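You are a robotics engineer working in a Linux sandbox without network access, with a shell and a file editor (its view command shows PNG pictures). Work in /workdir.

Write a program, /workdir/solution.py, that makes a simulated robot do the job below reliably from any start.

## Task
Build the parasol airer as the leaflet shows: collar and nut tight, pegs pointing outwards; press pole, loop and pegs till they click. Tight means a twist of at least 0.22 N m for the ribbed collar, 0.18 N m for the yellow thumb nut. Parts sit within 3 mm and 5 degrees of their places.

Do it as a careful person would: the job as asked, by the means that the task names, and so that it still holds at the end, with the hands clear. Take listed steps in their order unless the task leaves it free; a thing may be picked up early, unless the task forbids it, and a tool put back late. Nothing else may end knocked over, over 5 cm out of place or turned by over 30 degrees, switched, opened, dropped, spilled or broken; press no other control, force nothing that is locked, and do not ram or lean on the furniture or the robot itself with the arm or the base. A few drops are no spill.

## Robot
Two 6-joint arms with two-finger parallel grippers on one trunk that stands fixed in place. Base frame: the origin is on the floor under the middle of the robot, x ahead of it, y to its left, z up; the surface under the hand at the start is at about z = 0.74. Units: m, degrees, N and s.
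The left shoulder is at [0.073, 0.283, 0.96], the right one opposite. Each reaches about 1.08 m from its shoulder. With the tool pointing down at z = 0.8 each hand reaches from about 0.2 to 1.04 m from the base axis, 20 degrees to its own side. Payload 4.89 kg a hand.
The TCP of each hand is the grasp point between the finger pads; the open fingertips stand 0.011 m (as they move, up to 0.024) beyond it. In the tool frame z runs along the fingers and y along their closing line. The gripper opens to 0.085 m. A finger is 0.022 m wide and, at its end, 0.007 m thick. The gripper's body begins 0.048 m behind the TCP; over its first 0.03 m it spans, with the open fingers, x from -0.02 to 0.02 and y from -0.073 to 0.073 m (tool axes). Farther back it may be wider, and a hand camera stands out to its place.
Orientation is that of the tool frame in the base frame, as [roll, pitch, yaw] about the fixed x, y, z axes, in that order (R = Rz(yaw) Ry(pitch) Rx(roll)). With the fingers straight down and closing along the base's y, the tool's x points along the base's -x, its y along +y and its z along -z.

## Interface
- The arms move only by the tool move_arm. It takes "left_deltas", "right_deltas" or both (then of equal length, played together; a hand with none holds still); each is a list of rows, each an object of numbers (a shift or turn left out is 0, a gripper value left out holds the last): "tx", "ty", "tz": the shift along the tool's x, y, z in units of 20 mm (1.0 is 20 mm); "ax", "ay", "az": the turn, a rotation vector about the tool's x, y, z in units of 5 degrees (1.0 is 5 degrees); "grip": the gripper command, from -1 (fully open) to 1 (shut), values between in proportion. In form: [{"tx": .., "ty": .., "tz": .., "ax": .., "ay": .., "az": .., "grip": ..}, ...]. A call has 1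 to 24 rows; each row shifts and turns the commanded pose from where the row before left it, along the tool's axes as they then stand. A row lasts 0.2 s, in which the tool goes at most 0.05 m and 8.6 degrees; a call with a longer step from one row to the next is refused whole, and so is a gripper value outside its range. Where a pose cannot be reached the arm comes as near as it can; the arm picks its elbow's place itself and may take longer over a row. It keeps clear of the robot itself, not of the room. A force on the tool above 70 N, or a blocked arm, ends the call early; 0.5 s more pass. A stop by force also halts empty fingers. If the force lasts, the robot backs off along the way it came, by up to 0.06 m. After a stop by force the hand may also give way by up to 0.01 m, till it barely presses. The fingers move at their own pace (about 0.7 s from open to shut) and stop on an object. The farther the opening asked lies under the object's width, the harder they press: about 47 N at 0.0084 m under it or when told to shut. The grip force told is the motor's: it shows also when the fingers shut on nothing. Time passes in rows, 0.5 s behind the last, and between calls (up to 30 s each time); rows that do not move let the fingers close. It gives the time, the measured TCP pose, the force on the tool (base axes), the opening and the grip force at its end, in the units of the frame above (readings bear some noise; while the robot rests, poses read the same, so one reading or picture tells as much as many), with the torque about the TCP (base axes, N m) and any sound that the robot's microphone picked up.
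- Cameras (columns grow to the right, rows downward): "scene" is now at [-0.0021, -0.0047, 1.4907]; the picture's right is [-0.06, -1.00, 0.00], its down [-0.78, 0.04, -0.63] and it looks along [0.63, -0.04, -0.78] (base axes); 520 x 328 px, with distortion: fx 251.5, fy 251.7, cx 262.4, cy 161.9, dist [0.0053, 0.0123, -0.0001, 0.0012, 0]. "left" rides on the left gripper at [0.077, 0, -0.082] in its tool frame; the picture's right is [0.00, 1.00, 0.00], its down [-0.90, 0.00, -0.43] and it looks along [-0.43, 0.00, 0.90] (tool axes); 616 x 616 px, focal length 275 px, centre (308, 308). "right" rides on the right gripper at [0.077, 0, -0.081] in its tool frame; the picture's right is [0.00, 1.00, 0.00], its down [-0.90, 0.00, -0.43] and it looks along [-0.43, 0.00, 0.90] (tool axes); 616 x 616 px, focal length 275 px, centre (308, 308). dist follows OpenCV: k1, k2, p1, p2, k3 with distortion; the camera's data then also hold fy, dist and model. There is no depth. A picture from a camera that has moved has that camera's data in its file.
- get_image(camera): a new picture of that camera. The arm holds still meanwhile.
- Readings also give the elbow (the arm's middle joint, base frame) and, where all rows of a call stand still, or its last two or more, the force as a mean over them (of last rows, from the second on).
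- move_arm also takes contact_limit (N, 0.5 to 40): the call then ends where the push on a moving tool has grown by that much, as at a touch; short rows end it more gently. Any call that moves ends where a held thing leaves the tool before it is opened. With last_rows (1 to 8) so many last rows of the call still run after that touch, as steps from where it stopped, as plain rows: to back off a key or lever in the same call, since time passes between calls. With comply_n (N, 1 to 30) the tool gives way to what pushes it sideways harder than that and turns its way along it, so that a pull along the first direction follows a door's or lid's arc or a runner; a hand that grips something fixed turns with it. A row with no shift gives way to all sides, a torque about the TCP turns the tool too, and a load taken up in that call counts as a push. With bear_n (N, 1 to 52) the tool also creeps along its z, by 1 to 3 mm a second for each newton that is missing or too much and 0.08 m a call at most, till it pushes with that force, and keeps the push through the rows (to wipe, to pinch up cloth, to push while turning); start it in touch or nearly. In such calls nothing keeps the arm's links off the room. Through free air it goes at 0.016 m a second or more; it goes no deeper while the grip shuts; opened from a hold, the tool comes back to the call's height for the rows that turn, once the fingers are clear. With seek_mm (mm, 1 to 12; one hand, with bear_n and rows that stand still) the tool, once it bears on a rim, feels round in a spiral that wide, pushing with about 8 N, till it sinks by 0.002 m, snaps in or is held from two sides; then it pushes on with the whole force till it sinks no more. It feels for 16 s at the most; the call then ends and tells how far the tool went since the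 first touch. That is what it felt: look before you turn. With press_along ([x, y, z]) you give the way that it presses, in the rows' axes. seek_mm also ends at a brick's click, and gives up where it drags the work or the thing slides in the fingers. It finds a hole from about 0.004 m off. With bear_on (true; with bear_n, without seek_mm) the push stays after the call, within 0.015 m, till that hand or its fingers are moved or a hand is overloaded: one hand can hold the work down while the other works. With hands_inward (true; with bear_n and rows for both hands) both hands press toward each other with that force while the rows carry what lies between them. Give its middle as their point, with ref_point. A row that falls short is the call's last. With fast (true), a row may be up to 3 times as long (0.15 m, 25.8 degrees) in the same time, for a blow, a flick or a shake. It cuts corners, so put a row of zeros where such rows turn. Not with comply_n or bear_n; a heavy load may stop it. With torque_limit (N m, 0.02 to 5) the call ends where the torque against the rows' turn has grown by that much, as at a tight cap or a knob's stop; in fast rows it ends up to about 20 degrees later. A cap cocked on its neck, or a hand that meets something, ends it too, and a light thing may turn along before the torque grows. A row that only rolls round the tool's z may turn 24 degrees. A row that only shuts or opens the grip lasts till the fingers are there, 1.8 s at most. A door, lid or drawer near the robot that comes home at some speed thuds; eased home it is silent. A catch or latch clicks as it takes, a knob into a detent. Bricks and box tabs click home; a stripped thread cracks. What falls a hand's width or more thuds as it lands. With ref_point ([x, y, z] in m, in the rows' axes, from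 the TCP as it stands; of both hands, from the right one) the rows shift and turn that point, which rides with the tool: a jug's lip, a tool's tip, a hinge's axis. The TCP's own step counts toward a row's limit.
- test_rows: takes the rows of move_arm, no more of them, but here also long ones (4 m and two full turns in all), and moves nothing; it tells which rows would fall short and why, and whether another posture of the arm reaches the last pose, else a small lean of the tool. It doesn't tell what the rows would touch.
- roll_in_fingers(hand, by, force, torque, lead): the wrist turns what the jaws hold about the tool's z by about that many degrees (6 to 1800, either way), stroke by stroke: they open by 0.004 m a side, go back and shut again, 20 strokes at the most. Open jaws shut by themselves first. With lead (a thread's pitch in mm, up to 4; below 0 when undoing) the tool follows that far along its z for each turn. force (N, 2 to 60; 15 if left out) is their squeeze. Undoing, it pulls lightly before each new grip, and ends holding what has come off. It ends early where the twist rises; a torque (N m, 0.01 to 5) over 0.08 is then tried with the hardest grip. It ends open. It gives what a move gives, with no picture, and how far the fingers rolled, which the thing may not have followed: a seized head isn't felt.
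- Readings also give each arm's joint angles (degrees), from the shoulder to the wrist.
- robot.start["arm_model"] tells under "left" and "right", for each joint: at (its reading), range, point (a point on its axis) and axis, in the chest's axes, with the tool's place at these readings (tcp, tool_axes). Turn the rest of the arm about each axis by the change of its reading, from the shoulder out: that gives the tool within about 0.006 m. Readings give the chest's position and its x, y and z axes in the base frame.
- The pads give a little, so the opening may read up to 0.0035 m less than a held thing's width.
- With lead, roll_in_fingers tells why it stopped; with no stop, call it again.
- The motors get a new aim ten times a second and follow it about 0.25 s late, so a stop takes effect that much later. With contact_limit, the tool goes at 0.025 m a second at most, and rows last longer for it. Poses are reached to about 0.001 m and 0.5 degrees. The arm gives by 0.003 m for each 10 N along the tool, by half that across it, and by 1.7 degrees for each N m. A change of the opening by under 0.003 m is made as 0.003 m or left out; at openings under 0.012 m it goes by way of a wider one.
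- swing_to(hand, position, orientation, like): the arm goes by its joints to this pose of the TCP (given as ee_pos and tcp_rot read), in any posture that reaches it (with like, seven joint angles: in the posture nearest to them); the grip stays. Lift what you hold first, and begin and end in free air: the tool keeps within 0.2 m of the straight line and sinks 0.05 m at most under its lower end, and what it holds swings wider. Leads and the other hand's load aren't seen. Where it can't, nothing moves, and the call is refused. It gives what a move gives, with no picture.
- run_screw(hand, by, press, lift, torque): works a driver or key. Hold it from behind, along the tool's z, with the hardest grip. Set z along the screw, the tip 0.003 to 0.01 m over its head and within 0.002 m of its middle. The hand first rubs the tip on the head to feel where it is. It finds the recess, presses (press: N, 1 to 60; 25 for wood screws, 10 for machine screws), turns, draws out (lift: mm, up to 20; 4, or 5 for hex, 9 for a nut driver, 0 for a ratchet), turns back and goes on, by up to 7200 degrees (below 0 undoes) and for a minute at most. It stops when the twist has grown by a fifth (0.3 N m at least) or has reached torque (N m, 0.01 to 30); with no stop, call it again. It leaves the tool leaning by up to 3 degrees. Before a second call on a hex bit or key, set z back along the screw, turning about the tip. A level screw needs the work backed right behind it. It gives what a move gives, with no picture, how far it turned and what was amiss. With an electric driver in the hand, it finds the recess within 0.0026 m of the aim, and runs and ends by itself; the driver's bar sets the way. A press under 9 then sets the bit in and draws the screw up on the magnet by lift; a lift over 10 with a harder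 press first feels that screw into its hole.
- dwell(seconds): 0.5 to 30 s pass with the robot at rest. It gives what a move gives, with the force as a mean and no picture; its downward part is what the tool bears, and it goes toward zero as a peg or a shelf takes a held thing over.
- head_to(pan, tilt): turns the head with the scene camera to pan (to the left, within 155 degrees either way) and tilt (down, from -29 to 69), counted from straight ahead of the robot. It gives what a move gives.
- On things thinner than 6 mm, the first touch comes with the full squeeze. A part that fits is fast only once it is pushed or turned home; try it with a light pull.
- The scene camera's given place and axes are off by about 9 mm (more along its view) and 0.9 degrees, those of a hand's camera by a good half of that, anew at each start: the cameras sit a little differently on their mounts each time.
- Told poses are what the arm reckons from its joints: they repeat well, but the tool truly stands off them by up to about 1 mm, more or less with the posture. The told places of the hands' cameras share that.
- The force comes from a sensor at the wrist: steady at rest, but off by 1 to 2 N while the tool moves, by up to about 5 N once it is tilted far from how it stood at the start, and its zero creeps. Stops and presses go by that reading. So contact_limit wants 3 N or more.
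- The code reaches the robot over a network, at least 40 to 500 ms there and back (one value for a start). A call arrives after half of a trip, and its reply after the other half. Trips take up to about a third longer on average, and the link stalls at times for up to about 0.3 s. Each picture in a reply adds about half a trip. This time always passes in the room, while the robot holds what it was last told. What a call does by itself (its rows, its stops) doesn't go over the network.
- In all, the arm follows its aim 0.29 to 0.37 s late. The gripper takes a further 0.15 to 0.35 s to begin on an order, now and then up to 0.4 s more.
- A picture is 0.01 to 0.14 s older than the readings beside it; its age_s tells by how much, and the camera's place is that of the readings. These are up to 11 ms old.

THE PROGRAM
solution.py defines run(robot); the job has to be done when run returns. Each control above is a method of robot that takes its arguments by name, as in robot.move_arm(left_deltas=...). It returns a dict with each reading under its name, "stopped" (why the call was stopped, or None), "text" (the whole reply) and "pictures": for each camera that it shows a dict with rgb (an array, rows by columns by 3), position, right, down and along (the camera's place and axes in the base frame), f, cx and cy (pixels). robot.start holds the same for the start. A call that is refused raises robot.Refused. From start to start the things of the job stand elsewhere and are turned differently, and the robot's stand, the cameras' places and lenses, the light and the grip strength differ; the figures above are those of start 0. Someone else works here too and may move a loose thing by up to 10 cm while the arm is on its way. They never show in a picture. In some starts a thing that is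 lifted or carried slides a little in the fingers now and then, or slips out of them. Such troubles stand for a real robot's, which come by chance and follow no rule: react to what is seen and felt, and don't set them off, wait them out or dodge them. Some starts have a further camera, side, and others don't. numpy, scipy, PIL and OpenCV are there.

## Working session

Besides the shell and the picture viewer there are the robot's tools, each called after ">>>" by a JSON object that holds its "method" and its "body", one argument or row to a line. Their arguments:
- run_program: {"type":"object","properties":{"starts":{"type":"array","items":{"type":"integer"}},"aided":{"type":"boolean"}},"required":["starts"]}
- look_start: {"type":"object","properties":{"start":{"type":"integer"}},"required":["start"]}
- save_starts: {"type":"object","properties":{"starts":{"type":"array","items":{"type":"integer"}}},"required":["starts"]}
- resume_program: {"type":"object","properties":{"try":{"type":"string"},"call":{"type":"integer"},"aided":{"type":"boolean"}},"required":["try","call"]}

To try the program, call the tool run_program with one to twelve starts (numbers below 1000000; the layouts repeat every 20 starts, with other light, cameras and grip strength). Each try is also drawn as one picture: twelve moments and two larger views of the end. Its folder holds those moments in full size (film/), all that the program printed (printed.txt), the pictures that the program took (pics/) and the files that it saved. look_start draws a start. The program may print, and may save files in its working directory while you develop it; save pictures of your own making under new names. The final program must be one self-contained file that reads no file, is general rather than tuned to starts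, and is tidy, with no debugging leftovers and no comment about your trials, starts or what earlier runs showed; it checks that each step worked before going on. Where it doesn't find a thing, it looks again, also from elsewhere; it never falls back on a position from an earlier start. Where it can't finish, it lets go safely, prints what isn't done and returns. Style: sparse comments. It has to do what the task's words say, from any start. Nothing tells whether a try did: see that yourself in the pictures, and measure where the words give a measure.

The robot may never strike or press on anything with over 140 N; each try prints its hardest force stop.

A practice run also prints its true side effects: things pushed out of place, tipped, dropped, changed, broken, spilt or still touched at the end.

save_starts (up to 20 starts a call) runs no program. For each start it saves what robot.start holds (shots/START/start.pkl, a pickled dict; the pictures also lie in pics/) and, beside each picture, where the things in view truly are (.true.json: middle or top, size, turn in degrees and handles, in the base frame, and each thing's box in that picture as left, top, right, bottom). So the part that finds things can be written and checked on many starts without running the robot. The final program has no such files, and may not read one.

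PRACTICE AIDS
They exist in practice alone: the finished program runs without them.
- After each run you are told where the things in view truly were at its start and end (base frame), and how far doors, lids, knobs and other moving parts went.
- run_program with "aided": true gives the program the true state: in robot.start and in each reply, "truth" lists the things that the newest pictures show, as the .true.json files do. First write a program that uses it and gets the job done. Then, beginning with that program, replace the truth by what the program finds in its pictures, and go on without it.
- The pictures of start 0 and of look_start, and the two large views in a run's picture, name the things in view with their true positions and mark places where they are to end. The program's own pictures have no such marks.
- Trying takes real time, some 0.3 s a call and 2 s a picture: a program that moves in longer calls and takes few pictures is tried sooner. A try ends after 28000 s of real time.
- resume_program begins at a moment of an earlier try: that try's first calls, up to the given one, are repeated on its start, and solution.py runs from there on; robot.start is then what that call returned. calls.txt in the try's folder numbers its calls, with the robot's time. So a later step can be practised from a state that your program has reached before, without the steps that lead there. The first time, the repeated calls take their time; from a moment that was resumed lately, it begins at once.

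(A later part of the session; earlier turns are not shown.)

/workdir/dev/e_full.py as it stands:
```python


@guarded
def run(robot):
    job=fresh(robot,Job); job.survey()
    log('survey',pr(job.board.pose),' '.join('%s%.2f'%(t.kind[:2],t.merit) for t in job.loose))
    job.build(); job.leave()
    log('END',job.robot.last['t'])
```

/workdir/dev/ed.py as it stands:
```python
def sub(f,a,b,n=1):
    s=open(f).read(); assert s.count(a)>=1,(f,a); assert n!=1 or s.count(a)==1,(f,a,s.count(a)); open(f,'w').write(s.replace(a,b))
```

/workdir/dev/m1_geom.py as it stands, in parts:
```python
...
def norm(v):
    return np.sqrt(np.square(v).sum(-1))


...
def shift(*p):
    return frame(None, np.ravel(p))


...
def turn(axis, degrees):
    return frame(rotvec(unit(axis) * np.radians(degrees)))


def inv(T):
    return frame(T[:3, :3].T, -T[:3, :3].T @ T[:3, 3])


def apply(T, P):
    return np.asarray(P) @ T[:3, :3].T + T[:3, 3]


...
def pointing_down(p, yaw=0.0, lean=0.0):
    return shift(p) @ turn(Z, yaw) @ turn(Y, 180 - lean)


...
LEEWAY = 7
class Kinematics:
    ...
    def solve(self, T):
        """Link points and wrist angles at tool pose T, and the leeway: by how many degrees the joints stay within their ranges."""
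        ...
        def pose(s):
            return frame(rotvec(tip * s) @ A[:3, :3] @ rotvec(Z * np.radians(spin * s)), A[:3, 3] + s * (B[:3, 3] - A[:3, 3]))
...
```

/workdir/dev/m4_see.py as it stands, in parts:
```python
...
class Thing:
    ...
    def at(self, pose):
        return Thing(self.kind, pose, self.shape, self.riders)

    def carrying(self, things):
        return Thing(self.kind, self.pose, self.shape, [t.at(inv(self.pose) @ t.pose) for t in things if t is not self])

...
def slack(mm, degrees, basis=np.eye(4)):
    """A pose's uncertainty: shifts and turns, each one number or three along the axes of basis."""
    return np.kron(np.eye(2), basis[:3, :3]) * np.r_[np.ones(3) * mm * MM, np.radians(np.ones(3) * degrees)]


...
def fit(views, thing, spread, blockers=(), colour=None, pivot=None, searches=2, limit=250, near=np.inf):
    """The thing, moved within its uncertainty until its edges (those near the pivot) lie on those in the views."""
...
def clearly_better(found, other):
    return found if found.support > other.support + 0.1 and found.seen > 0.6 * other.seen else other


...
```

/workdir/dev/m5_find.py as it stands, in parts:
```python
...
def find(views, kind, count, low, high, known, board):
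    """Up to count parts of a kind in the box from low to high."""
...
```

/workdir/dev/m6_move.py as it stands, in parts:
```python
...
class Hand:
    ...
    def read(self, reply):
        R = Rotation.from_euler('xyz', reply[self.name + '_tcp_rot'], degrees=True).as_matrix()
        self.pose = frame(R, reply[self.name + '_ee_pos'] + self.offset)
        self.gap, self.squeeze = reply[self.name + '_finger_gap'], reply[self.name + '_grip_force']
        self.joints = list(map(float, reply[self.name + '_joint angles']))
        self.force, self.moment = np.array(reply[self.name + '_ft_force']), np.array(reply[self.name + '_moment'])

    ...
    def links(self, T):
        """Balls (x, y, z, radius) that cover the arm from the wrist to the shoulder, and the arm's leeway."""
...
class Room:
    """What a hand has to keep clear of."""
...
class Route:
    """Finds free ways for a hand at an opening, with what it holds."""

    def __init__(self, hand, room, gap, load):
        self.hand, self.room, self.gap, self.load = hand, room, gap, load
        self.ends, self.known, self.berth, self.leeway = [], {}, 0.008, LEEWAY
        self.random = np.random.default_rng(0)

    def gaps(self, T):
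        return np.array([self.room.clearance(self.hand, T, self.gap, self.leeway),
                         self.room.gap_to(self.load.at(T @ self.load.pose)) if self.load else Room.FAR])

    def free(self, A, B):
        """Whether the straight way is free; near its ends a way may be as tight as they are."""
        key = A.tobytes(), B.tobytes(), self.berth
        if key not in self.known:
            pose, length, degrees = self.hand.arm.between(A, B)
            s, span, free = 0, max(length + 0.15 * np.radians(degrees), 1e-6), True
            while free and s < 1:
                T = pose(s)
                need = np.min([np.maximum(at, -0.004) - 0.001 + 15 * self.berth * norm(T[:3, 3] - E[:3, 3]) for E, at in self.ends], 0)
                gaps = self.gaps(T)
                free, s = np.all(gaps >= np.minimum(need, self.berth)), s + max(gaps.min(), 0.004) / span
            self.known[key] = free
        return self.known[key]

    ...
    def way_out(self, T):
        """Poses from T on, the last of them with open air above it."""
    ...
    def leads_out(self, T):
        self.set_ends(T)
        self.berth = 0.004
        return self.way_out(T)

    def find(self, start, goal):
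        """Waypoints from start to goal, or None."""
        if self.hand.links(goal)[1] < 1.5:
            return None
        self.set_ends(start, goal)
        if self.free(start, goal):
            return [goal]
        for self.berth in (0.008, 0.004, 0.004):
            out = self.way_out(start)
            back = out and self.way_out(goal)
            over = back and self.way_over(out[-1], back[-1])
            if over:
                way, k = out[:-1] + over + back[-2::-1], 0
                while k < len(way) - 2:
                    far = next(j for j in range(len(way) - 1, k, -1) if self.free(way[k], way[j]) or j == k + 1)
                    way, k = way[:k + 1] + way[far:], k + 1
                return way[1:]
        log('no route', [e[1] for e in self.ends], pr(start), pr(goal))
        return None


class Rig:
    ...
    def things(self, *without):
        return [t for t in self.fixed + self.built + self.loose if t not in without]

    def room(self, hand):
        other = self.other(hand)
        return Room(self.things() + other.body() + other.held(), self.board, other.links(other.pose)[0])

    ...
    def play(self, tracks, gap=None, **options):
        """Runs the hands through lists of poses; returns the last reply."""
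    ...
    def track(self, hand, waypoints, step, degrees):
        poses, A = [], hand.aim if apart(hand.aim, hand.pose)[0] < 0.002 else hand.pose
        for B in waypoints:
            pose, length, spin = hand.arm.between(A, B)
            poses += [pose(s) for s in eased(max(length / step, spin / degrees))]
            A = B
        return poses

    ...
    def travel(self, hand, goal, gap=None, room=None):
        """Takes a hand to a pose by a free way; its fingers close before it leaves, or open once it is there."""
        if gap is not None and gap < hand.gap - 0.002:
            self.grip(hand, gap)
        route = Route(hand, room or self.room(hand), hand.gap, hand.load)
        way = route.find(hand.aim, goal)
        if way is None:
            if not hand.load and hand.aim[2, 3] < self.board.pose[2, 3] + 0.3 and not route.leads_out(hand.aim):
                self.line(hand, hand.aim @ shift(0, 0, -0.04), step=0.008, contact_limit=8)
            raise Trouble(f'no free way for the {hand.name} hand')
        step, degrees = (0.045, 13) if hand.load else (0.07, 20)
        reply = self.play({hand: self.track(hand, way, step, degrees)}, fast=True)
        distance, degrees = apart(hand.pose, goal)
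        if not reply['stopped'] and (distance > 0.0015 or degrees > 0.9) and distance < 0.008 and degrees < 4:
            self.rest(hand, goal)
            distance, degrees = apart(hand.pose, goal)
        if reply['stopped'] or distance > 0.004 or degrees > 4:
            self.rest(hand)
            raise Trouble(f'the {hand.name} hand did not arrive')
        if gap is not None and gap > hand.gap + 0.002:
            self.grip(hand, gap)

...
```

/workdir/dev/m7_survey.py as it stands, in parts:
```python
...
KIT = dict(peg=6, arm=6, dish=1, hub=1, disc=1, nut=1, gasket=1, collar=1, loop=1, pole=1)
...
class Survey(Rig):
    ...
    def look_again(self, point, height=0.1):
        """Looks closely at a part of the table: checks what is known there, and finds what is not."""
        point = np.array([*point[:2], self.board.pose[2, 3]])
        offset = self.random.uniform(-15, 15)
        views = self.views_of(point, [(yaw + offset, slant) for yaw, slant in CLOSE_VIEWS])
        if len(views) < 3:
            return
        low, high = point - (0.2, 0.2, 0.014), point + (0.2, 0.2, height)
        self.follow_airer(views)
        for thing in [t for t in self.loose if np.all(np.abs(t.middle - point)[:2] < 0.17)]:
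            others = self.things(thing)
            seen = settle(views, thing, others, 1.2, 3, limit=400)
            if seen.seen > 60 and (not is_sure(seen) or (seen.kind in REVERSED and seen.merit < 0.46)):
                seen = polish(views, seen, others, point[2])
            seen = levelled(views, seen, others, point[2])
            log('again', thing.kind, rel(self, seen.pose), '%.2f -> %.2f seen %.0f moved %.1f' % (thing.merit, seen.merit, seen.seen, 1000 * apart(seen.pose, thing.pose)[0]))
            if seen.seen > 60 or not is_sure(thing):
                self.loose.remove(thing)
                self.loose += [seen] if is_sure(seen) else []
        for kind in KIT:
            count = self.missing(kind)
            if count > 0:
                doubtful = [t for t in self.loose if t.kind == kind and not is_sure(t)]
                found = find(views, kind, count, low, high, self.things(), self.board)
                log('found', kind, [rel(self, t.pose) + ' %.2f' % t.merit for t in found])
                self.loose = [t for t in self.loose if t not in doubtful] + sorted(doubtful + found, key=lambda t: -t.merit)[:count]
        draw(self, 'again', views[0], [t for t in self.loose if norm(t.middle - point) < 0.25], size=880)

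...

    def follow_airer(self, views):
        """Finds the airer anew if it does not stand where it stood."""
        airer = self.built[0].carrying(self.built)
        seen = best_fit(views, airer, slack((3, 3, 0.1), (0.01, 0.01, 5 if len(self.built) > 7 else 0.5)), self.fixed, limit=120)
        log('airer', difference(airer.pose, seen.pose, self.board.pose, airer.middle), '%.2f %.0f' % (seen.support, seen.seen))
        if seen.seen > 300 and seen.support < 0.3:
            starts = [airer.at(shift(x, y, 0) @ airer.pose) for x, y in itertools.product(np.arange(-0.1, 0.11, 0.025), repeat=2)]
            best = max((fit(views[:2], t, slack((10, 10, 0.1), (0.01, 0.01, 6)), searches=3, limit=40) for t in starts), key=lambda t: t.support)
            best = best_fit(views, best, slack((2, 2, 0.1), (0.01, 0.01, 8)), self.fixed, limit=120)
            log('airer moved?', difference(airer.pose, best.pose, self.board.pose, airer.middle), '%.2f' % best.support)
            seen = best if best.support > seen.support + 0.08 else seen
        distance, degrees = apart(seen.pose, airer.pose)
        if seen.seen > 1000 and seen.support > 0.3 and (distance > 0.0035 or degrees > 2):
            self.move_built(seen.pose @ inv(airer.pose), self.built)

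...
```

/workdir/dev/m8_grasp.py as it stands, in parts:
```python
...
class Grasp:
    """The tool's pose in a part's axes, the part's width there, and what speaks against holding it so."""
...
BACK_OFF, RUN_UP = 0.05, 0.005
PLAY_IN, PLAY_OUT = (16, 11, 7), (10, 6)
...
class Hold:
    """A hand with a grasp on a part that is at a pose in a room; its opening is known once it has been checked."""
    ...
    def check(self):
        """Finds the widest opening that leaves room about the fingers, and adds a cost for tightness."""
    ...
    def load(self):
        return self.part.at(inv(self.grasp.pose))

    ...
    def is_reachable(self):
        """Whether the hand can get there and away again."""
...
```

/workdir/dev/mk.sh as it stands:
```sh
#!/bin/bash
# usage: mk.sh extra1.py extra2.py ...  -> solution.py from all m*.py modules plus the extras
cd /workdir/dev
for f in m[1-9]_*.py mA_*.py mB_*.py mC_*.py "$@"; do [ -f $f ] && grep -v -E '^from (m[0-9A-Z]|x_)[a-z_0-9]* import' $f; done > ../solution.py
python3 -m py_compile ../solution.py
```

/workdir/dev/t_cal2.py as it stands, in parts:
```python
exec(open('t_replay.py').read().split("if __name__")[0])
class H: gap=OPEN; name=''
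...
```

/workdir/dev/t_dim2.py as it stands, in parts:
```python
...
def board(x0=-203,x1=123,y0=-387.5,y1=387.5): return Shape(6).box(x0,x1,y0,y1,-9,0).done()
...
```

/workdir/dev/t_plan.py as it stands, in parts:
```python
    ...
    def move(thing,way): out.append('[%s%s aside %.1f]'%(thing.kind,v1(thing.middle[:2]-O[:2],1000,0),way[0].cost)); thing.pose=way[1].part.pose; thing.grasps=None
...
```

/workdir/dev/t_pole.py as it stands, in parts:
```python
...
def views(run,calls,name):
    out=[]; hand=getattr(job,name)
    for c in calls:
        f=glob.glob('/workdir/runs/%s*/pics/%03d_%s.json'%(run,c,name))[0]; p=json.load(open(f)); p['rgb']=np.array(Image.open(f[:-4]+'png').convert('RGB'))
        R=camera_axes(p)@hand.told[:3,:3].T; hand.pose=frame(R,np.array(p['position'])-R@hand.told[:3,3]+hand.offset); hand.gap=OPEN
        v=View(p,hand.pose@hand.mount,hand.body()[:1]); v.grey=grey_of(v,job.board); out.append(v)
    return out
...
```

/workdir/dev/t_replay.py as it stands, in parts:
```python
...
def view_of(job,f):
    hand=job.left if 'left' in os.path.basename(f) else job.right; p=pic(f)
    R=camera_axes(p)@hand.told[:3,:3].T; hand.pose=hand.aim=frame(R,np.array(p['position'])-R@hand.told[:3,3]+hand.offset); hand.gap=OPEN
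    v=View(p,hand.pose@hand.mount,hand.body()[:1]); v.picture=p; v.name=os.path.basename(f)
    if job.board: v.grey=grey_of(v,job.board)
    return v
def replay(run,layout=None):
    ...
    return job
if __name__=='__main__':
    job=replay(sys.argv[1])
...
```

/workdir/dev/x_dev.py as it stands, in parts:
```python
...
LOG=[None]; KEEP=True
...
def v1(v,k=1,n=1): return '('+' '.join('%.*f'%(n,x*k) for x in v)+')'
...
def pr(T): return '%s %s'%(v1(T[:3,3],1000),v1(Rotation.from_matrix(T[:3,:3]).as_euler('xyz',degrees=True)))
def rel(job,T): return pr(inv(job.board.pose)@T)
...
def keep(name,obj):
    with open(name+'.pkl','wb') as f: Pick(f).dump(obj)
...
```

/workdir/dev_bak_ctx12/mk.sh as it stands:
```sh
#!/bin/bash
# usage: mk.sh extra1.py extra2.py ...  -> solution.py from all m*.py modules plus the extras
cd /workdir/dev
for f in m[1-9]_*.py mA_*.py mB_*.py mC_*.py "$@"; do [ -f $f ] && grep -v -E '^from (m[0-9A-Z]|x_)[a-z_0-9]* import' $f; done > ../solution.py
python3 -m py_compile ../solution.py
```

```bash
cd /workdir/dev; sed -n 140,175p m8_grasp.py; cat > t.py <<'E'
exec(open('t_replay.py').read().split("if __name__")[0])
KIT.clear(); job=replay('051_start105'); B=job.board.pose; h=job.left
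v=view_of(job,job.dir+'/pics/680_left.json'); ready=h.pose
v2=view_of(job,job.dir+'/pics/685_left.json'); give=h.pose
print('ready',rel(job,ready),'give',rel(job,give))
vs=[view_of(job,job.dir+'/pics/%d_left.json'%n) for n in(632,634,636,638,640)]
pegs=find(vs,'peg',2,B[:3,3]+(-.25,0,-.014),B[:3,3]+(0,.45,.1),job.things(),job.board); print([rel(job,p.pose) for p in pegs])
tool=ready@shift(0,0,BACK_OFF); peg=min(pegs,key=lambda p:norm(p.middle-tool[:3,3]))
h.load=peg.at(inv(tool)@peg.pose); h.gap=.0136; print('load',pr(h.load.pose))
job.right.pose=job.right.aim=pointing_down(apply(B,(-.1,-.42,.27)))
hold=Hold(h,Grasp(inv(h.load.pose),.0136,0,True),peg,Room(job.things(),job.board),PLAY_IN); hold.check(); print(hold.is_reachable())
start=hold.way_out[-1]; h.pose=h.aim=start; room=job.room(h); route=Route(h,room,h.gap,h.load); way=route.find(start,give); print([rel(job,T) for T in [start]+way],route.berth)
for T in job.track(h,way,.045,13): print(rel(job,T),v1(route.gaps(T),1000),'%.0f'%h.links(T)[1],v1([h.arm.solve(T)[k] for k in('roll','bend','pitch')],1,0))
keep('/tmp/j105',(job,start,give))
E
python3 t.py
```

```text
    def lift(self):
        """The pose to which the part is raised straight, before it is carried off."""
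        if self.rise:
            return shift(0, 0, self.rise) @ self.tool
        T, need = self.tool, min(self.room.clearance(self.hand, self.tool, self.grasp.width), 0.003)
        for k in range(1, 9):
            higher = shift(0, 0, 0.004 * k) @ self.tool
            if self.room.clearance(self.hand, higher, self.grasp.width) < need:
                break
            T = higher
        return T

    def is_reachable(self):
        """Whether the hand can get there and away again."""
        self.way_out = (Route(self.hand, self.room, self.opening, None).leads_out(self.tool @ shift(0, 0, -BACK_OFF))
                        and Route(self.hand, self.room, self.grasp.width, self.load()).leads_out(self.lift()))
        if not self.way_out:
            self.cost = np.inf
        return self.cost < np.inf


def best_holds(holds, count, patience=200):
    good = []
    for hold in sorted((h for h in holds if h.cost < np.inf), key=lambda h: h.cost)[:patience]:
        if len(good) >= count and hold.cost > sorted(h.cost for h in good)[count - 1]:
            break
        if hold.check():
            good.append(hold)
    return sorted(good, key=lambda h: h.cost)[:count]


def reachable(holds, tries=14):
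    """Yields the best holds that can be reached; those like one that can't fall behind."""
    holds = list(holds)
    for _ in range(tries):
tries left ['0.52', '0.51', '0.51', '0.52', '0.51', '0.51', '0.51'] 0.515
tries right ['0.48', '0.48', '0.47', '0.47', '0.39', '0.48', '0.47'] 0.485
ready (-161.5 260.0 77.6) (-178.9 0.0 -162.2) give (-37.3 259.2 127.3) (180.0 35.0 40.1)
['(-114.4 273.2 26.6) (-27.4 89.9 -9.5)', '(-123.0 143.9 16.0) (80.7 -0.3 90.6)']
load (-48.8 -0.8 1.0) (-94.6 -88.9 94.5)
True
['(-163.8 254.8 69.2) (-178.6 1.0 -159.8)', '(-171.9 302.5 114.9) (-178.6 1.0 -159.8)', '(-37.3 259.2 144.9) (180.0 35.0 40.1)', '(-37.3 259.2 127.3) (180.0 35.0 40.1)'] 0.008Traceback (most recent call last):
  File "/workdir/dev/t.py", line 14, in <module>
    keep('/tmp/j105',(job,start,give))
    ~~~~^^^^^^^^^^^^^^^^^^^^^^^^^^^^^^
  File "all", line 2677, in keep
AttributeError: Can't get local object 'replay.<locals>.<lambda>'
```

```bash
cd /workdir/dev; sed -i 's/^for T in job.track(h,way/for T in Rig.track(job,h,way/; /^keep(/d' t.py; python3 t.py | tail -n +7; grep -n "racks=\|racks'\]\|def racks" -A12 m3_parts.py | head -40; grep -n "travel(" m*.py
```

```text
['(-163.8 254.8 69.2) (-178.6 1.0 -159.8)', '(-171.9 302.5 114.9) (-178.6 1.0 -159.8)', '(-37.3 259.2 144.9) (180.0 35.0 40.1)', '(-37.3 259.2 127.3) (180.0 35.0 40.1)'] 0.008
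(-166.0 267.9 81.8) (-178.6 1.0 -159.8) (20.0 1.5) 38 (35 91 2)
(-169.5 288.3 101.3) (-178.6 1.0 -159.8) (20.0 7.8) 38 (33 91 2)
(-171.3 298.9 111.5) (-178.6 1.0 -159.8) (20.0 10.7) 38 (32 91 2)
(-171.9 302.5 114.9) (-178.6 1.0 -159.8) (20.0 10.1) 38 (32 91 2)
(-167.4 301.0 115.9) (-178.2 0.0 -165.2) (20.0 8.8) 37 (27 92 1)
(-158.4 298.1 117.9) (-176.9 -1.6 -175.9) (20.0 10.0) 36 (15 93 -1)
(-148.5 294.9 120.1) (-174.8 -2.8 172.2) (20.0 10.1) 35 (3 95 -3)
(-138.5 291.7 122.3) (-172.1 -3.1 160.3) (20.0 8.0) 35 (-10 97 -4)
(-128.6 288.5 124.6) (-169.2 -2.3 148.5) (15.0 9.6) 34 (-23 99 -6)
(-118.6 285.3 126.8) (-166.4 -0.5 136.8) (13.9 12.3) 34 (-35 101 -8)
(-108.7 282.1 129.0) (-163.9 2.4 125.4) (16.2 14.3) 35 (-48 103 -10)
(-98.7 278.9 131.2) (-162.2 6.2 114.2) (18.9 16.3) 36 (-61 104 -12)
(-88.8 275.7 133.4) (-161.3 10.7 103.2) (20.0 20.0) 38 (-73 106 -14)
(-78.8 272.5 135.6) (-161.6 15.8 92.2) (20.0 20.0) 40 (-86 108 -17)
(-68.9 269.3 137.9) (-163.3 21.1 80.9) (20.0 20.0) 43 (-99 109 -19)
(-58.9 266.1 140.1) (-166.6 26.3 69.1) (20.0 20.0) 46 (-112 111 -21)
(-49.0 262.9 142.3) (-171.6 30.9 56.4) (20.0 20.0) 49 (-125 112 -23)
(-42.1 260.7 143.8) (-176.3 33.6 47.0) (20.0 20.0) 41 (-134 114 -25)
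(-38.4 259.5 144.6) (-179.1 34.7 41.9) (20.0 20.0) 37 (-138 114 -26)
(-37.3 259.2 144.9) (180.0 35.0 40.1) (20.0 20.0) 35 (-140 114 -26)
(-37.3 259.2 131.7) (180.0 35.0 40.1) (20.0 20.0) 35 (-140 114 -26)
(-37.3 259.2 127.3) (180.0 35.0 40.1) (20.0 20.0) 35 (-140 114 -26)
79:    racks=make_racks(),
80-    leaflet=Shape(5).box(0, 3, -210, 210, 0, 310, turn(Y, 28.5)).solid(oblong(0, 130, -210, 210), 0, 2).done(),
81-    board=Shape(6).box(-203.4, 123.6, -388.3, 388.3, -9, 0).done(),
82-)
83-BOARD_EDGE = Shape(3).outline(oblong(-203.4, 123.6, -388.3, 388.3), 0, 1).edges
84-BOARD_EDGE = np.vstack(BOARD_EDGE)[:, :3]
85-
86-
87-# ---------------------------------------------------------------- the gripper
88-
89-OPEN = 0.085
90-GRIPPERS = {}
91-
m6_move.py:285:    def travel(self, hand, goal, gap=None, room=None):
m6_move.py:318:            self.travel(idle, goal)
m7_survey.py:97:                    self.travel(hand, goal, OPEN, room)
mA_carry.py:55:        self.travel(hold.hand, ready, hold.opening)
mA_carry.py:105:            self.travel(giver, give.tool)
mA_carry.py:112:                self.travel(taker, pose, take.opening, room)
mA_carry.py:133:            self.travel(hand, hold.lift())
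mB_build.py:64:            self.travel(hand, pose, room=room)
mB_build.py:66:        self.travel(hand, over, room=room)
mB_build.py:250:            self.travel(hand, up(45) @ T, gap)
```

```bash
cd /workdir/dev; python3 - <<'E'
from ed import sub
sub('m6_move.py','''        self.ends, self.known, self.berth, self.leeway = [], {}, 0.008, LEEWAY
''','''        self.ends, self.known, self.leeway = [], {}, LEEWAY
        self.berths = self.BERTHS[0 if load else 1:]
        self.berth = self.berths[0]
''')
sub('m6_move.py','''    """Finds free ways for a hand at an opening, with what it holds."""
''','''    """Finds free ways for a hand at an opening, with what it holds."""
    BERTHS = ((0.008, 0.018), (0.008, 0.008), (0.004, 0.004), (0.004, 0.004))  # for small moves and for sweeping ones
''')
sub('m6_move.py','''            s, span, free = 0, max(length + 0.15 * np.radians(degrees), 1e-6), True
''','''            berth = self.berth[int(norm((B - A)[:2, 3]) > 0.06 or degrees > 30)]
            s, span, free = 0, max(length + 0.15 * np.radians(degrees), 1e-6), True
''')
sub('m6_move.py','''15 * self.berth * norm(T[:3, 3] - E[:3, 3])''','''15 * berth * norm(T[:3, 3] - E[:3, 3])''')
sub('m6_move.py','''np.all(gaps >= np.minimum(need, self.berth))''','''np.all(gaps >= np.minimum(need, berth))''')
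sub('m6_move.py','''        self.berth = 0.004
        return self.way_out(T)''','''        self.berth = self.berths[-1]
        return self.way_out(T)''')
sub('m6_move.py','''        for self.berth in (0.008, 0.004, 0.004):''','''        for self.berth in self.berths:''')
sub('m6_move.py','''        reply = self.play({hand: self.track(hand, way, step, degrees)}, fast=True)
''','''        paused = [T for corner in way for T in (corner, corner)][:-1]
        reply = self.play({hand: self.track(hand, paused, step, degrees)}, fast=True)
''')
sub('m7_survey.py','''        self.follow_airer(views)
        for thing in''','''        self.follow_board(views)
        self.follow_airer(views)
        for thing in''')
sub('m7_survey.py','''    def follow_airer(self, views):''','''    def follow_board(self, views):
        """Finds the board anew if it has slid, with all that lies on it."""
        racks, riders = self.fixed[0], self.built + self.loose
        whole, pivot = racks.carrying([self.board]), self.board.pose[:3, 3]
        seen = fit(views, whole, slack((0.7, 0.7, 0.3), (0.01, 0.01, 0.2)), riders, limit=120)
        log('board %.2f %.0f' % (seen.support, seen.seen))
        if seen.seen > 300 and seen.support < 0.27:
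            starts = [whole.at(shift(x, y, 0) @ whole.pose @ turn(Z, yaw))
                      for x, y, yaw in itertools.product((-0.04, -0.02, 0, 0.02, 0.04), (-0.04, -0.02, 0, 0.02, 0.04), (-4, 0, 4))]
            tries = [fit(views[:3], t, slack((8, 8, 0.1), (0.01, 0.01, 2)), pivot=pivot, searches=3, limit=40) for t in starts]
            best = fit(views, max(tries, key=lambda t: t.support), slack((2, 2, 0.1), (0.01, 0.01, 0.5)), pivot=pivot, limit=120)
            log('board moved?', rel(self, best.pose), '%.2f' % best.support)
            if clearly_better(best, seen) is best:
                self.move(best.pose @ inv(whole.pose), [self.board, racks, *riders])

    def follow_airer(self, views):''')
E
grep -n "move_built" m*.py; grep -n "\.berth\b" m*.py t_*.py | head -20; cat mB_build.py
```

```text
m7_survey.py:167:            self.move_built(seen.pose @ inv(airer.pose), self.built)
m7_survey.py:169:    def move_built(self, move, things):
mB_build.py:84:        self.move_built(displaced(move, mark), group if held.kind == 'peg' else self.built)
mB_build.py:190:                self.move_built(dragged, self.built)
mB_build.py:327:        self.move_built(star.pose @ inv(hub.pose), self.built if apart(star.pose, hub.pose)[1] > 7 else top)
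mB_build.py:332:                self.move_built(seen.pose @ inv(arm.pose), group)
mB_build.py:338:            self.move_built(about(turn(Z, spin), hub.middle), self.fitted('pole', 'hub'))
mB_build.py:360:        self.move_built(back, group)
m6_move.py:123:        self.berth = self.berths[0]
m6_move.py:132:        key = A.tobytes(), B.tobytes(), self.berth
m6_move.py:135:            berth = self.berth[int(norm((B - A)[:2, 3]) > 0.06 or degrees > 30)]
m6_move.py:191:        self.berth = self.berths[-1]
m6_move.py:201:        for self.berth in self.berths:
from mA_carry import *


# ---------------------------------------------------------------- putting the airer together

def up(mm):
    return shift(0, 0, mm * MM)


class Joint:
    """How a part goes onto its host: its seat and the turns that are alike; the heights over the seat (mm) at which it
    is surely on, first meets the host, and is held to look; and the spot on the host to look at, with its radius."""

    def __init__(self, host, seat, step, on, lead, hover, mark, near):
        self.host, self.seat, self.step, self.on, self.lead, self.hover = host, seat, step, on, lead, hover
        self.mark, self.near = np.array(mark) * MM, near * MM


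JOINTS = dict(
    dish=Joint('foot', up(17.5), 15, 6, 30, 45, (0, 0, 47), 80),
    gasket=Joint('foot', up(21.3), 15, 26, 26, 40, (0, 0, 47), 30),
    collar=Joint('foot', up(26), 15, 11, 21, 35, (0, 0, 47), 30),
    pole=Joint('foot', up(17.5) @ turn(Z, 30), 60, 6, 30, 44, (0, 0, 47), 23),
    hub=Joint('pole', up(136.3), 60, 5, 24, 78, (0, 0, 165), 50),
    arm=Joint('hub', up(22.2) @ shift(0.01925, 0, 0), 60, 7, 17, 28, (0, 0, 22), 40),
    disc=Joint('pole', up(171), 15, 6, 35, 45, (0, 0, 185), 42),
    nut=Joint('pole', up(180.2), 15, 12, 26, 36, (0, 0, 190), 33),
    loop=Joint('pole', up(197.6), 60, 4.5, 8.5, 22, (0, 0, 195), 33),
    peg=Joint('arm', up(11.5) @ shift(0.108, 0, 0), 360, 7.5, 9.5, 22, (108, 0, 12), 35))
CLICKS = dict(pole=(0, 0, 0.2055), loop=(0, 0, 0.0468), peg=(0.002, 0, 0.012))  # where to press each
THREADS = dict(collar=(2, 0.38), nut=(1.25, 0.32))  # pitch in mm, twist in N m
THREAD_START = 6.2  # mm over the seat
PIN_LENGTH = 9.5  # mm; an arm held by the wrong end stands on its pin


class Place(Thing):
    """A part as it is to sit on its host."""

    def __init__(self, kind, pose, host):
        super().__init__(kind, pose)
        self.host, self.hover, self.cost = host, JOINTS[kind].hover * MM, 0.0


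class Airer(Handling):
    def fitted(self, *kinds):
        return [t for t in self.built if t.kind in kinds]

    def places(self, kind):
        """The free places for a kind of part; those that would overhang the racks cost most."""
        joint = JOINTS[kind]
        places = [Place(kind, host.pose @ turn(Z, spin) @ joint.seat, host) for host in self.fitted(joint.host) for spin in range(0, 360, joint.step)]
        for place in places:
            place.cost = 5 * (place.middle - self.built[0].middle) @ (-0.4, 1, 0) + 0.7 if KIT[kind] > 1 else 0
        return [place for place in places if all(norm(t.middle - place.middle) > 0.03 for t in self.fitted(kind))]

    def hover(self, hold, seat):
        """Holds the part over its seat on the host and looks at both; returns the place as it is seen."""
        hand, host, joint = hold.hand, hold.part.host, JOINTS[hold.part.kind]
        self.make_room(hand, hold.tool)
        over, mark = up(joint.hover) @ host.pose @ seat @ inv(hand.load.pose), apply(host.pose, joint.mark)
        room, views = self.room(hand), []
        peeks = (up(10) @ shift(unit(over[:3, :3] @ way * (1, 1, 0)) * 0.035) @ over for way in (-X, Y, -Y))
        for pose in [T for T in peeks if Route(hand, room, hand.gap, hand.load).gaps(T).min() > 0.006][:1]:
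            self.travel(hand, pose, room=room)
            views.append(self.snap(hand))
        self.travel(hand, over, room=room)
        self.spot = mark
        held, view = self.see_load(hand, views)
        views.append(view)
        for view in views:
            view.blockers += hand.held(view.pose @ inv(hand.mount))
        group = [host] if held.kind == 'peg' else [t for t in self.built if t.kind not in ('arm', 'peg')]
        turns = 0.2, 0.2, dict(pole=8, hub=2.5, arm=2.5, peg=2.5).get(held.kind, 0.1)
        seen = best_fit(views, host.carrying(group), slack((1.5, 1.5, 0.5), turns), self.things(*group), mark, near=joint.near)
        for mm in (4, 8):
            if seen.support < 0.55:
                wide = slack((mm, mm, 0.5), turns)
                seen = clearly_better(best_fit(views, host.carrying(group), wide, self.things(*group), mark, near=joint.near, searches=3), seen)
        log('goal', difference(host.pose, seen.pose, self.board.pose, mark), '%.2f %.0f' % (seen.support, seen.seen))
        if seen.support < (0.36 if held.kind == 'peg' else 0.25):
            self.checked.discard('nut')
            raise Trouble(f'the {host.kind} is not where it was')
        move = np.r_[apply(seen.pose, joint.mark) - mark, log_rot(seen.pose @ inv(host.pose))] * (1, 1, 0, 0, 0, 1)
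        self.move_built(displaced(move, mark), group if held.kind == 'peg' else self.built)
        draw(self, 'hover_' + held.kind, views[0], [t for t in group if norm(t.middle - mark) < 0.1], box=(*views[0].project(mark), 90))
        return host.pose @ seat

    def height(self, hand, goal):
        return (hand.held()[0].pose[2, 3] - goal[2, 3]) / MM

    def drift(self, hand, goal):
        return (hand.held()[0].pose - goal)[:3, 3] * (1, 1, 0)

    def strays(self, hand, goal):
        return norm(self.drift(hand, goal)) > 0.005

    def lower(self, hand, goal):
        """Lowers the part onto its place until it bears on something."""
        T, joint = goal @ inv(hand.load.pose), JOINTS[hand.load.kind]
        self.line(hand, up(joint.hover - 5) @ T, step=0.01)
        heights = [joint.hover - 5]
        while heights[-1] > -5:
            heights.append(heights[-1] - (2 if heights[-1] < joint.lead + 3 else 4))
        self.play({hand: [up(z) @ T for z in heights[1:]]}, contact_limit=7)

    def bear(self, hand, poses, **options):
        self.play({hand: poses}, bear_n=10, press_along=(-hand.aim[2, :3]).tolist(), **options)

    def press(self, hand, seat, stall=48, most=48):
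        """Pushes straight down, harder step by step, until there is a click; seat is the tool's height there, and the
        push ends at the stall force while the tool is well above it."""
        start, free = hand.aim, hand.force[2]
        for depth in range(3, 39, 3):
            height = hand.pose[2, 3] - seat
            if self.clicked or hand.force[2] - free > (stall if height > 0.0045 else most) or height < -0.007:
                break
            if self.play({hand: [up(1.5 - depth) @ start, up(-depth) @ start]})['stopped']:
                break
        self.rest(hand)

    def is_on(self, hand, goal):
        log('height %.1f' % self.height(hand, goal), v1(self.drift(hand, goal)[:2], 1000))
        tipped = hand.load.kind == 'arm' and angle(hand.held()[0].pose[:3, 2], Z) > 7
        return self.clicked or (self.height(hand, goal) < JOINTS[hand.load.kind].on and not self.strays(hand, goal) and not tipped)

    def feel_on(self, hand, goal, reach):
        """Feels for the place with a part that bears on its rim."""
        kind = hand.load.kind
        self.bear(hand, [hand.aim] * 3)
        if not self.is_on(hand, goal):
            self.bear(hand, [hand.aim] * 2, seek_mm=reach)
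        if kind in ('pole', 'hub', 'arm') and not self.is_on(hand, goal) and not self.strays(hand, goal):
            self.bear(hand, [about(turn(Z, a), goal[:3, 3]) @ hand.aim for a in (2, 4, 6, 3, 0, -2, -4, -6, -3, 0)])
        if self.is_on(hand, goal) and kind not in CLICKS:
            self.line(hand, up(-3 - max(self.height(hand, goal), 0)) @ hand.aim, step=0.002, contact_limit=7)

    def press_peg(self, hand, goal, reach, stall):
        """Finds the pin with a peg and presses it on; says whether it is down on it."""
        if not self.clicked and (not self.is_on(hand, goal) or reach > 3):
            before = self.height(hand, goal)
            self.bear(hand, [hand.aim] * 2, seek_mm=reach)
            stall = 30 if self.height(hand, goal) < before - 2 else stall
            if not self.clicked and self.height(hand, goal) < 2.5 and self.strays(hand, goal):
                return False
        self.press(hand, (goal @ inv(hand.load.pose))[2, 3], stall, 36)
        if self.clicked:
            return True
        held, _ = self.see_load(hand, doubt=2)
        return self.height(hand, goal) < 3 and angle(held.pose[:3, 2], Z) < 8

    def start_gasket(self, hand, goal):
        """Sets the lightly held gasket on the boss; if it catches on the rim it tips, and is moved to its high side."""
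        T, before = goal @ inv(hand.load.pose), hand.held()[0].pose[:3, 2]
        self.line(hand, up(30) @ T, step=0.004)
        for height in (23.5, 21.5, 19.5):
            self.line(hand, up(height) @ T, step=0.002)
            axis = self.see_load(hand, doubt=2)[0].pose[:3, 2]
            lean = (axis - before) * (1, 1, 0)
            log('gasket leans', v1(lean, 57.3))
            if angle(axis, Z) > 14:
                self.line(hand, up(55) @ T, step=0.004)
                self.see_load(hand, doubt=2)
                raise Trouble('the gasket does not go onto its place')
            if norm(lean) > 0.06:
                T, before = shift(-1.2 * MM * unit(lean)) @ T, axis
                self.line(hand, up(height) @ T, step=0.001)
        return goal

    def insert(self, hold):
        """Brings the held part onto its place, feeling for it if need be; returns its pose there."""
        hand, kind = hold.hand, hold.part.kind
        seat, self.clicked = inv(hold.part.host.pose) @ hold.part.pose, False
        for reach, stall in ((2.5, 17), (4, 23), (5, 30)):
            goal = self.hover(hold, seat)
            if kind == 'gasket':
                return self.start_gasket(hand, goal)
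            self.lower(hand, goal)
            if kind == 'arm' and abs(self.height(hand, goal) - PIN_LENGTH) < 1.5:
                self.line(hand, up(25) @ hand.pose, step=0.008)
                hand.load = hand.load.at(hand.load.pose @ REVERSED[kind])
                raise Trouble('the arm is held the wrong way round')
            if kind != 'peg' and not self.is_on(hand, goal):
                self.feel_on(hand, goal, reach)
            if kind in ('pole', 'loop') and self.is_on(hand, goal):
                self.press(hand, (goal @ inv(hand.load.pose))[2, 3], stall)
                if not self.clicked:
                    self.see_load(hand, doubt=2)
            if self.press_peg(hand, goal, reach, stall) if kind == 'peg' else self.is_on(hand, goal):
                dragged = shift(self.drift(hand, goal) * self.strays(hand, goal))
                self.move_built(dragged, self.built)
                return dragged @ up(THREAD_START if kind in THREADS else 0) @ goal
            self.line(hand, up(JOINTS[kind].hover - self.height(hand, goal)) @ hand.pose, step=0.008)
        raise Trouble(f'the {kind} does not go onto its place')

    def count_in(self, thing, clicked):
        thing.home = clicked if thing.kind in CLICKS else thing.kind not in ('gasket', *THREADS)
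        self.built.append(thing)

    def add(self, holds):
        hold = self.fetch(holds)
        with self.trying(hold) as hand:
            thing = Thing(hold.part.kind, self.insert(hold))
        self.count_in(thing, self.clicked)
        self.back_off(hand, hold.opening)
        if not self.clicked and thing.kind != 'gasket' and not self.sits(thing, [self.snap(hand)]):
            self.confirm(thing)

    def confirm(self, thing):
        if not self.sits(thing, self.views_of(thing.middle, CLOSE_VIEWS, 0.2, 3)):
            self.built.remove(thing)
            self.spot = thing.middle
            raise Trouble(f'the {thing.kind} did not stay in its place')

    def sits(self, thing, views):
        """Whether the views show a part where it was put; a peg may have swung aside with its arm."""
        play = 3 if thing.kind == 'peg' else 1
        turns = (1, 2.5, 2) if thing.kind == 'arm' else (1, 1, dict(nut=12, hub=3).get(thing.kind, 1))
        seen = best_fit(views, thing, slack((play, play, 1), turns, thing.pose), self.things(thing), thing.pose[:3, 3])
        log('after', thing.kind, difference(thing.pose, seen.pose, thing.pose, thing.pose[:3, 3]), '%.2f %.0f' % (seen.support, seen.seen))
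        draw(self, 'after_' + thing.kind, views[0], [seen]) if views else None
        return seen.support > 0.35 and norm((seen.pose - thing.pose)[:3, 3] / (play, play, 1)) < 0.004 and angle(seen.pose[:3, 2], Z) < 7

    def reach(self, thing, grasps, plays):
        """Brings open fingers about a part of the airer."""
        room, self.spot = Room(self.things(thing), self.board), thing.middle
        holds = [Hold(hand, g, thing, room, plays, g.cost + 2 * norm(hand.pose[:3, 3] - thing.middle)) for hand in self.hands for g in grasps]
        for hold in best_holds(self.wary(holds), 1):
            with self.trying(hold) as hand:
                self.come_to(hold)
                self.approach(hand, hold.tool)
            return hold
        raise Trouble(f'the {thing.kind} is out of reach')

    def send_home(self, thing):
        self.spot = thing.middle
        if thing.kind == 'gasket':
            self.push_gasket(thing)
        elif thing.kind in THREADS:
            self.tighten(thing)
        else:
            self.push_top(thing)
        thing.home = True

    def push_gasket(self, gasket):
        """Slides the gasket down the foot's boss with the fingertips, across it and across again."""
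        hand, gap = self.right, 0.046
        for yaw in (90, 0):
            T = pointing_down(gasket.pose[:3, 3] + (4.7 * MM + fingertip(gap)) * Z, yaw)
            self.make_room(hand, T)
            self.travel(hand, up(45) @ T, gap)
            self.line(hand, up(-18) @ T, step=0.003, contact_limit=35)
            height = (hand.pose[2, 3] - T[2, 3]) / MM
            log('gasket at %.1f' % height)
            self.line(hand, up(45) @ T, step=0.012)
            if abs(height) > 3:
                self.built.remove(gasket)
                raise Trouble('the gasket does not lie on the dish')
        if not self.sits(gasket, [self.snap(hand)]):
            self.confirm(gasket)

    def push_top(self, thing):
        """Presses a part that has not clicked yet with shut fingertips."""
        hold = self.reach(thing, pinches([np.array(CLICKS[thing.kind]) / MM + 5 * Z], Y, 0, (0,), spins=range(0, 180, 45)), (0,))
        self.clicked = False
        self.press(hold.hand, hold.tool[2, 3] - 0.005)
        self.back_off(hold.hand)
        if not self.clicked:
            self.confirm(thing)
            print(f'The {thing.kind} sits in its place and was pressed hard, but no click was heard.')

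    def tighten(self, thing):
        pitch, twist = THREADS[thing.kind]
        joint, width = JOINTS[thing.kind], FITTING[thing.kind][0].width
        seat = (self.fitted(joint.host)[0].pose @ joint.seat)[2, 3]
        hold = self.reach(thing, across(width / MM, 2 * thing.shape.middle[2] / MM, (2.5,), 30), (14, 10))
        hand = hold.hand

        def roll(degrees, torque):
            reply = self.call('roll_in_fingers', hand=hand.name, by=degrees, lead=pitch * np.sign(degrees), torque=torque, force=20)
            self.rest(hand)
            turns = np.sign(degrees) * abs(float(re.search(r'fingers rolled: (\S+)', reply['text'])[1])) / 360
            thing.pose[2, 3] = max(thing.pose[2, 3] - turns * pitch * MM, seat)
            return 'stopped' in reply['text']
        snug = any(roll(1500, 0.07) for _ in range(6))
        if snug and thing.pose[2, 3] > seat + 0.003:  # too early: the thread may be crossed
            roll(-400, 0.5)
            snug = any(roll(1500, 0.07) for _ in range(6))
        tight = snug and self.wring(hand, twist, width, hold.opening)
        log('tight', tight, '%.1f' % ((thing.pose[2, 3] - seat) / MM))
        self.back_off(hand, hold.opening)
        if not tight:
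            self.confirm(thing)
            raise Trouble(f'the {thing.kind} is not tight')
        early, thing.pose[2, 3] = thing.pose[2, 3] > seat + 0.003, seat
        if early:
            self.confirm(thing)

    def wring(self, hand, twist, width, opening):
        """Turns on in small steps until the wrist feels the twist; says whether it did."""
        for _ in range(4):
            self.line(hand, hand.aim @ turn(Z, min(hand.arm.solve(hand.aim)['roll'] - 20, 0)))
            free = hand.moment[2]
            self.grip(hand, 0)
            if abs(hand.gap - width) > 0.006:
                break
            while hand.arm.solve(hand.aim)['roll'] > -150:
                felt = hand.moment[2] - free
                log('twist %.2f' % felt)
                if felt > twist:
                    return True
                self.play({hand: [hand.aim @ turn(Z, np.clip((twist - felt) / 0.08, 1.5, 4))]})
            self.grip(hand, opening)
        return False

    def pegs_on(self, arm):
        return [t for t in self.fitted('peg') if norm(t.pose[:3, 3] - apply(arm.pose, 0.108 * X)) < 0.03]

    def see_arms(self):
        """Measures how the arms stand, and from their roots how the hub does; returns the arms that are there."""
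        hub, found = self.fitted('hub')[0], []
        views = self.views_of(apply(hub.pose, 0.03 * Z), ((-60, 12), (60, 12), (0, 12), *CLOSE_VIEWS), 0.2, 2)
        if len(views) < 2:
            raise Trouble('the arms cannot be seen')
        top = self.fitted('arm', 'peg')
        star = best_fit(views, hub.carrying(top), slack((1, 1, 0.1), (0.01, 0.01, 6)), self.things(hub, *top), limit=80)
        log('star', difference(hub.pose, star.pose, self.board.pose, hub.middle), '%.2f' % star.support)
        self.move_built(star.pose @ inv(hub.pose), self.built if apart(star.pose, hub.pose)[1] > 7 else top)
        for arm, _ in itertools.product(self.fitted('arm'), range(2)):
            group, pitch = [arm, *self.pegs_on(arm)], 0.4 if self.fitted('nut') else 2
            seen = best_fit(views, arm, slack((0.5, 0.8, 0.4), (0.1, pitch, 3), arm.pose), self.things(*group), arm.pose[:3, 3])
            if seen.support > 0.3:
                self.move_built(seen.pose @ inv(arm.pose), group)
                found += [] if arm in found else [arm]
            log('arm', rel(self, arm.pose), '%.2f' % seen.support)
        if len(found) == KIT['arm']:
            roots = apply(inv(hub.pose), np.array([arm.pose[:3, 3] for arm in found]))
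            spin = np.mean([wrap(heading(root), 60) for root in roots - roots.mean(0)])
            self.move_built(about(turn(Z, spin), hub.middle), self.fitted('pole', 'hub'))
        log('hub', rel(self, hub.pose), np.round([self.skew(arm) for arm in found], 1))
        draw(self, 'arms', views[0], found)
        return found

    def skew(self, arm):
        return wrap(heading(self.fitted('hub')[0].pose[:3, :3].T @ arm.pose[:3, 0]), 60)

    def straighten(self, arm):
        """Turns an arm in its slot by closing the fingers lightly where it should stand."""
        group, back = [arm, *self.pegs_on(arm)], about(turn(Z, -self.skew(arm)), arm.pose[:3, 3])
        hand = self.reach(arm, pinches([(80, 0, 5.75)], Y, 10, (4,), TILTS), (40, 30)).hand
        seen = best_fit([self.snap(hand)], arm, slack((0.1, 1.5, 0.2), 0.1, arm.pose), self.things(*group))
        log('beside', difference(arm.pose, seen.pose, arm.pose, arm.middle), '%.2f %.0f' % (seen.support, seen.seen))
        place = shift((seen.middle - arm.middle) * (1, 1, 0) * (seen.support > 0.35)) @ back @ hand.aim
        self.line(hand, place)
        self.grip(hand, 0.0105)
        for _ in range(4):
            lag = (place - hand.pose)[:3, 3] * (1, 1, 0)
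            if norm(lag) > 0.6 * MM:
                self.play({hand: [shift(0.8 * lag) @ hand.aim] * 2})
        self.rest(hand)
        self.move_built(back, group)
        self.back_off(hand, 0.03)

    def straighten_arms(self):
        """Sets right the arms that the nut or the pegs have dragged round."""
        for _ in range(3):
            crooked = [arm for arm in self.see_arms() if abs(self.skew(arm)) > 2]
            for arm in crooked:
                self.straighten(arm)
            if not crooked:
                return
```

```bash
cd /workdir/dev; sed -i 's/self\.move_built(/self.move_all(/g; s/def move_built(/def move_all(/; s/self\.move(best/self.move_all(best/' m7_survey.py mB_build.py; grep -ln move_built *.py; sed -i 's/^for T in Rig.track(job,h,way/for T in Rig.track(job,h,[T for c in way for T in (c,c)][:-1]/' t.py; python3 t.py | tail -n +7 | cut -c1-200 | awk 'NR==1||NR%2==0'
cat > t2.py <<'E'
exec(open('t_replay.py').read().split("if __name__")[0])
import copy
KIT.clear(); job=replay('051_start105'); B=job.board.pose
for ns in ((632,634,636,638,640),(695,697,699,701,703),(706,708,710,712,714)):
    vs=[view_of(job,job.dir+'/pics/%d_left.json'%n) for n in ns]; t0=time.time()
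    job.follow_board(vs); print(ns,pr(inv(B)@job.board.pose),'%.1fs'%(time.time()-t0))
E
python3 t2.py
```

```text
['(-163.8 254.8 69.2) (-178.6 1.0 -159.8)', '(-171.9 302.5 114.9) (-178.6 1.0 -159.8)', '(-171.9 302.5 144.9) (-178.6 1.0 -159.8)', '(-37.3 259.2 127.3) (180.0 35.0 40.1)'] (0.008, 0.018)
(-166.0 267.9 81.8) (-178.6 1.0 -159.8) (20.0 1.5) 38 (35 91 2)
(-171.3 298.9 111.5) (-178.6 1.0 -159.8) (20.0 10.7) 38 (32 91 2)
(-171.9 302.5 114.9) (-178.6 1.0 -159.8) (20.0 10.1) 38 (32 91 2)
(-171.9 302.5 141.1) (-178.6 1.0 -159.8) (20.0 20.0) 38 (32 91 2)
(-171.9 302.5 144.9) (-178.6 1.0 -159.8) (20.0 20.0) 38 (32 91 2)
(-158.4 298.1 143.2) (-176.9 -1.6 -175.9) (20.0 20.0) 36 (15 93 -1)
(-138.5 291.7 140.6) (-172.1 -3.1 160.3) (20.0 20.0) 35 (-10 97 -4)
(-118.6 285.3 138.0) (-166.4 -0.5 136.8) (20.0 20.0) 34 (-35 101 -8)
(-98.7 278.9 135.4) (-162.2 6.2 114.2) (20.0 20.0) 36 (-61 104 -12)
(-78.8 272.5 132.8) (-161.6 15.8 92.2) (20.0 19.6) 40 (-86 108 -17)
(-58.9 266.1 130.2) (-166.6 26.3 69.1) (20.0 20.0) 46 (-112 111 -21)
(-42.1 260.7 128.0) (-176.3 33.6 47.0) (20.0 20.0) 41 (-134 114 -25)
(-37.3 259.2 127.3) (180.0 35.0 40.1) (20.0 20.0) 35 (-140 114 -26)
tries left ['0.52', '0.51', '0.51', '0.52', '0.51', '0.51', '0.51'] 0.515
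tries right ['0.48', '0.48', '0.47', '0.47', '0.39', '0.48', '0.47'] 0.485
board 0.62 4190
(632, 634, 636, 638, 640) (0.0 0.0 0.0) (0.0 0.0 0.0) 0.1s
board 0.11 4112
board moved? (19.1 -27.1 -0.0) (-0.0 0.0 -1.7) 0.62
(695, 697, 699, 701, 703) (19.1 -27.1 -0.0) (-0.0 0.0 -1.7) 3.7s
board 0.63 4452
(706, 708, 710, 712, 714) (19.1 -27.1 -0.0) (-0.0 0.0 -1.7) 0.1s
```

```bash
cd /workdir/dev; cat > t2.py <<'E'
exec(open('t_replay.py').read().split("if __name__")[0])
import io
for run in ('051_start116','051_start111'):
    job=replay(run); B=job.board.pose; LOG[0]=io.StringIO()
    for h in ('left','right'):
        fs=job.files[h]
        for k in range(0,min(len(fs)-5,60),5):
            job.follow_board([view_of(job,f) for f in fs[k:k+5]])
    print(LOG[0].getvalue().replace('board ','').replace('\n',' | ')); LOG[0]=sys.stdout; print(pr(inv(B)@job.board.pose))
    print([(t.kind,'%.2f'%t.merit) for t in job.loose])
E
python3 t2.py > /tmp/o1 2>&1 & cat t_walk.py; ./mk.sh x_dev.py e_full.py; (timeout 500 python3 t_walk.py 5 2>&1 | tail -5); wait; cat /tmp/o1
```

```text
"""t_walk.py STARTS: the whole main loop against the mock"""
from mock import *
install(); G['print']=lambda *a,**k:k and print(*a,**k)
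G['Survey'].look_again=lambda self,*a:None
for s in sys.argv[1:]:
    G['LOG'][0]=open('/tmp/walk_%s.txt'%s,'w'); t=time.time()
    job,n=Unpick(open('lay/ck_%s.pkl'%s,'rb')).load(); job.__class__=Job; upgrade(job)
    for x in job.loose:
        x.merit=.6
        if x.kind in ROUND: x.pose=shift(*x.middle[:2],job.board.pose[2,3]+dict(gasket=.01,disc=.0075).get(x.kind,0))
    job.robot=Spy(Mock(job),n); job.robot.job=job
    job.asides=min(job.asides,4); job.build(); job.leave()
    L=open('/tmp/walk_%s.txt'%s).read().split('\n')
    print(s,'%.0fs'%(time.time()-t),'sim %.0f'%job.robot.last['t'],'asides',job.asides,'pushes',[l[:80] for l in L if l.startswith('push')],'handovers',sum(l.startswith('taker') for l in L),'worst',sorted([float(l.split('|')[0].split()[9]) for l in L if l.startswith('plan')])[-3:],[l[17:70] for l in L if l.startswith('TROUBLE')][:4],flush=True)
5 76s sim 1021 asides 2 pushes ['push peg (-94.4 218.5 6.6) (80.8 -32.9 118.4) (-50.8 117.5 0.0) right (-134.3 18'] handovers 6 worst [1.21, 1.24, 2.05] []
tries left ['0.24', '0.25', '0.43', '0.24', '0.54', '0.54', '0.54'] 0.537
tries right ['0.42', '0.42', '0.38', '0.42', '0.42', '0.42', '0.42'] 0.421
0.64 4042 | 0.59 2035 | 0.65 2902 | 0.64 3992 | 0.58 2030 | 0.62 2997 | 0.63 4010 | 0.56 1995 | 0.65 2812 | 0.62 4090 | 0.58 1918 | 0.64 2803 | 0.46 1057 | 0.43 625 | 0.48 774 | 0.44 876 | 0.42 958 | 0.38 688 | 0.47 861 | 0.44 1181 | 0.48 1108 | 0.43 649 | 0.47 761 | 0.40 449 | 
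(0.0 0.0 0.0) (0.0 0.0 0.0)
[('peg', '0.54'), ('peg', '0.53'), ('peg', '0.56'), ('peg', '0.54'), ('peg', '0.53'), ('peg', '0.52'), ('arm', '0.69'), ('arm', '0.68'), ('arm', '0.72'), ('arm', '0.62'), ('arm', '0.64'), ('arm', '0.65'), ('dish', '0.57'), ('hub', '0.52'), ('disc', '0.51'), ('nut', '0.45'), ('gasket', '0.51'), ('collar', '0.55'), ('loop', '0.69'), ('pole', '0.46')]
tries left ['0.41', '0.41', '0.41', '0.41', '0.41', '0.41', '0.41'] 0.411
tries right ['0.44', '0.28', '0.46', '0.47', '0.47', '0.45', '0.47'] 0.474
0.39 4117 | 0.45 2103 | 0.44 2798 | 0.45 1874 | 0.42 1932 | 0.44 1759 | 0.45 1767 | 0.43 1859 | 0.44 1776 | 0.41 1839 | 0.42 1885 | 0.45 1927 | 0.55 1401 | 0.49 947 | 0.55 1097 | 0.54 1031 | 0.49 585 | 0.47 1530 | 0.44 860 | 0.54 995 | 0.50 1272 | 0.50 480 | 0.52 1236 | 0.54 1198 | 
(0.0 0.0 0.0) (0.0 0.0 0.0)
[('peg', '0.40'), ('peg', '0.39'), ('peg', '0.37'), ('arm', '0.57'), ('arm', '0.52'), ('arm', '0.60'), ('arm', '0.56'), ('arm', '0.45'), ('arm', '0.48'), ('dish', '0.63'), ('hub', '0.62'), ('disc', '0.57'), ('nut', '0.49'), ('gasket', '0.59'), ('collar', '0.58'), ('loop', '0.61'), ('pole', '0.47')]
```

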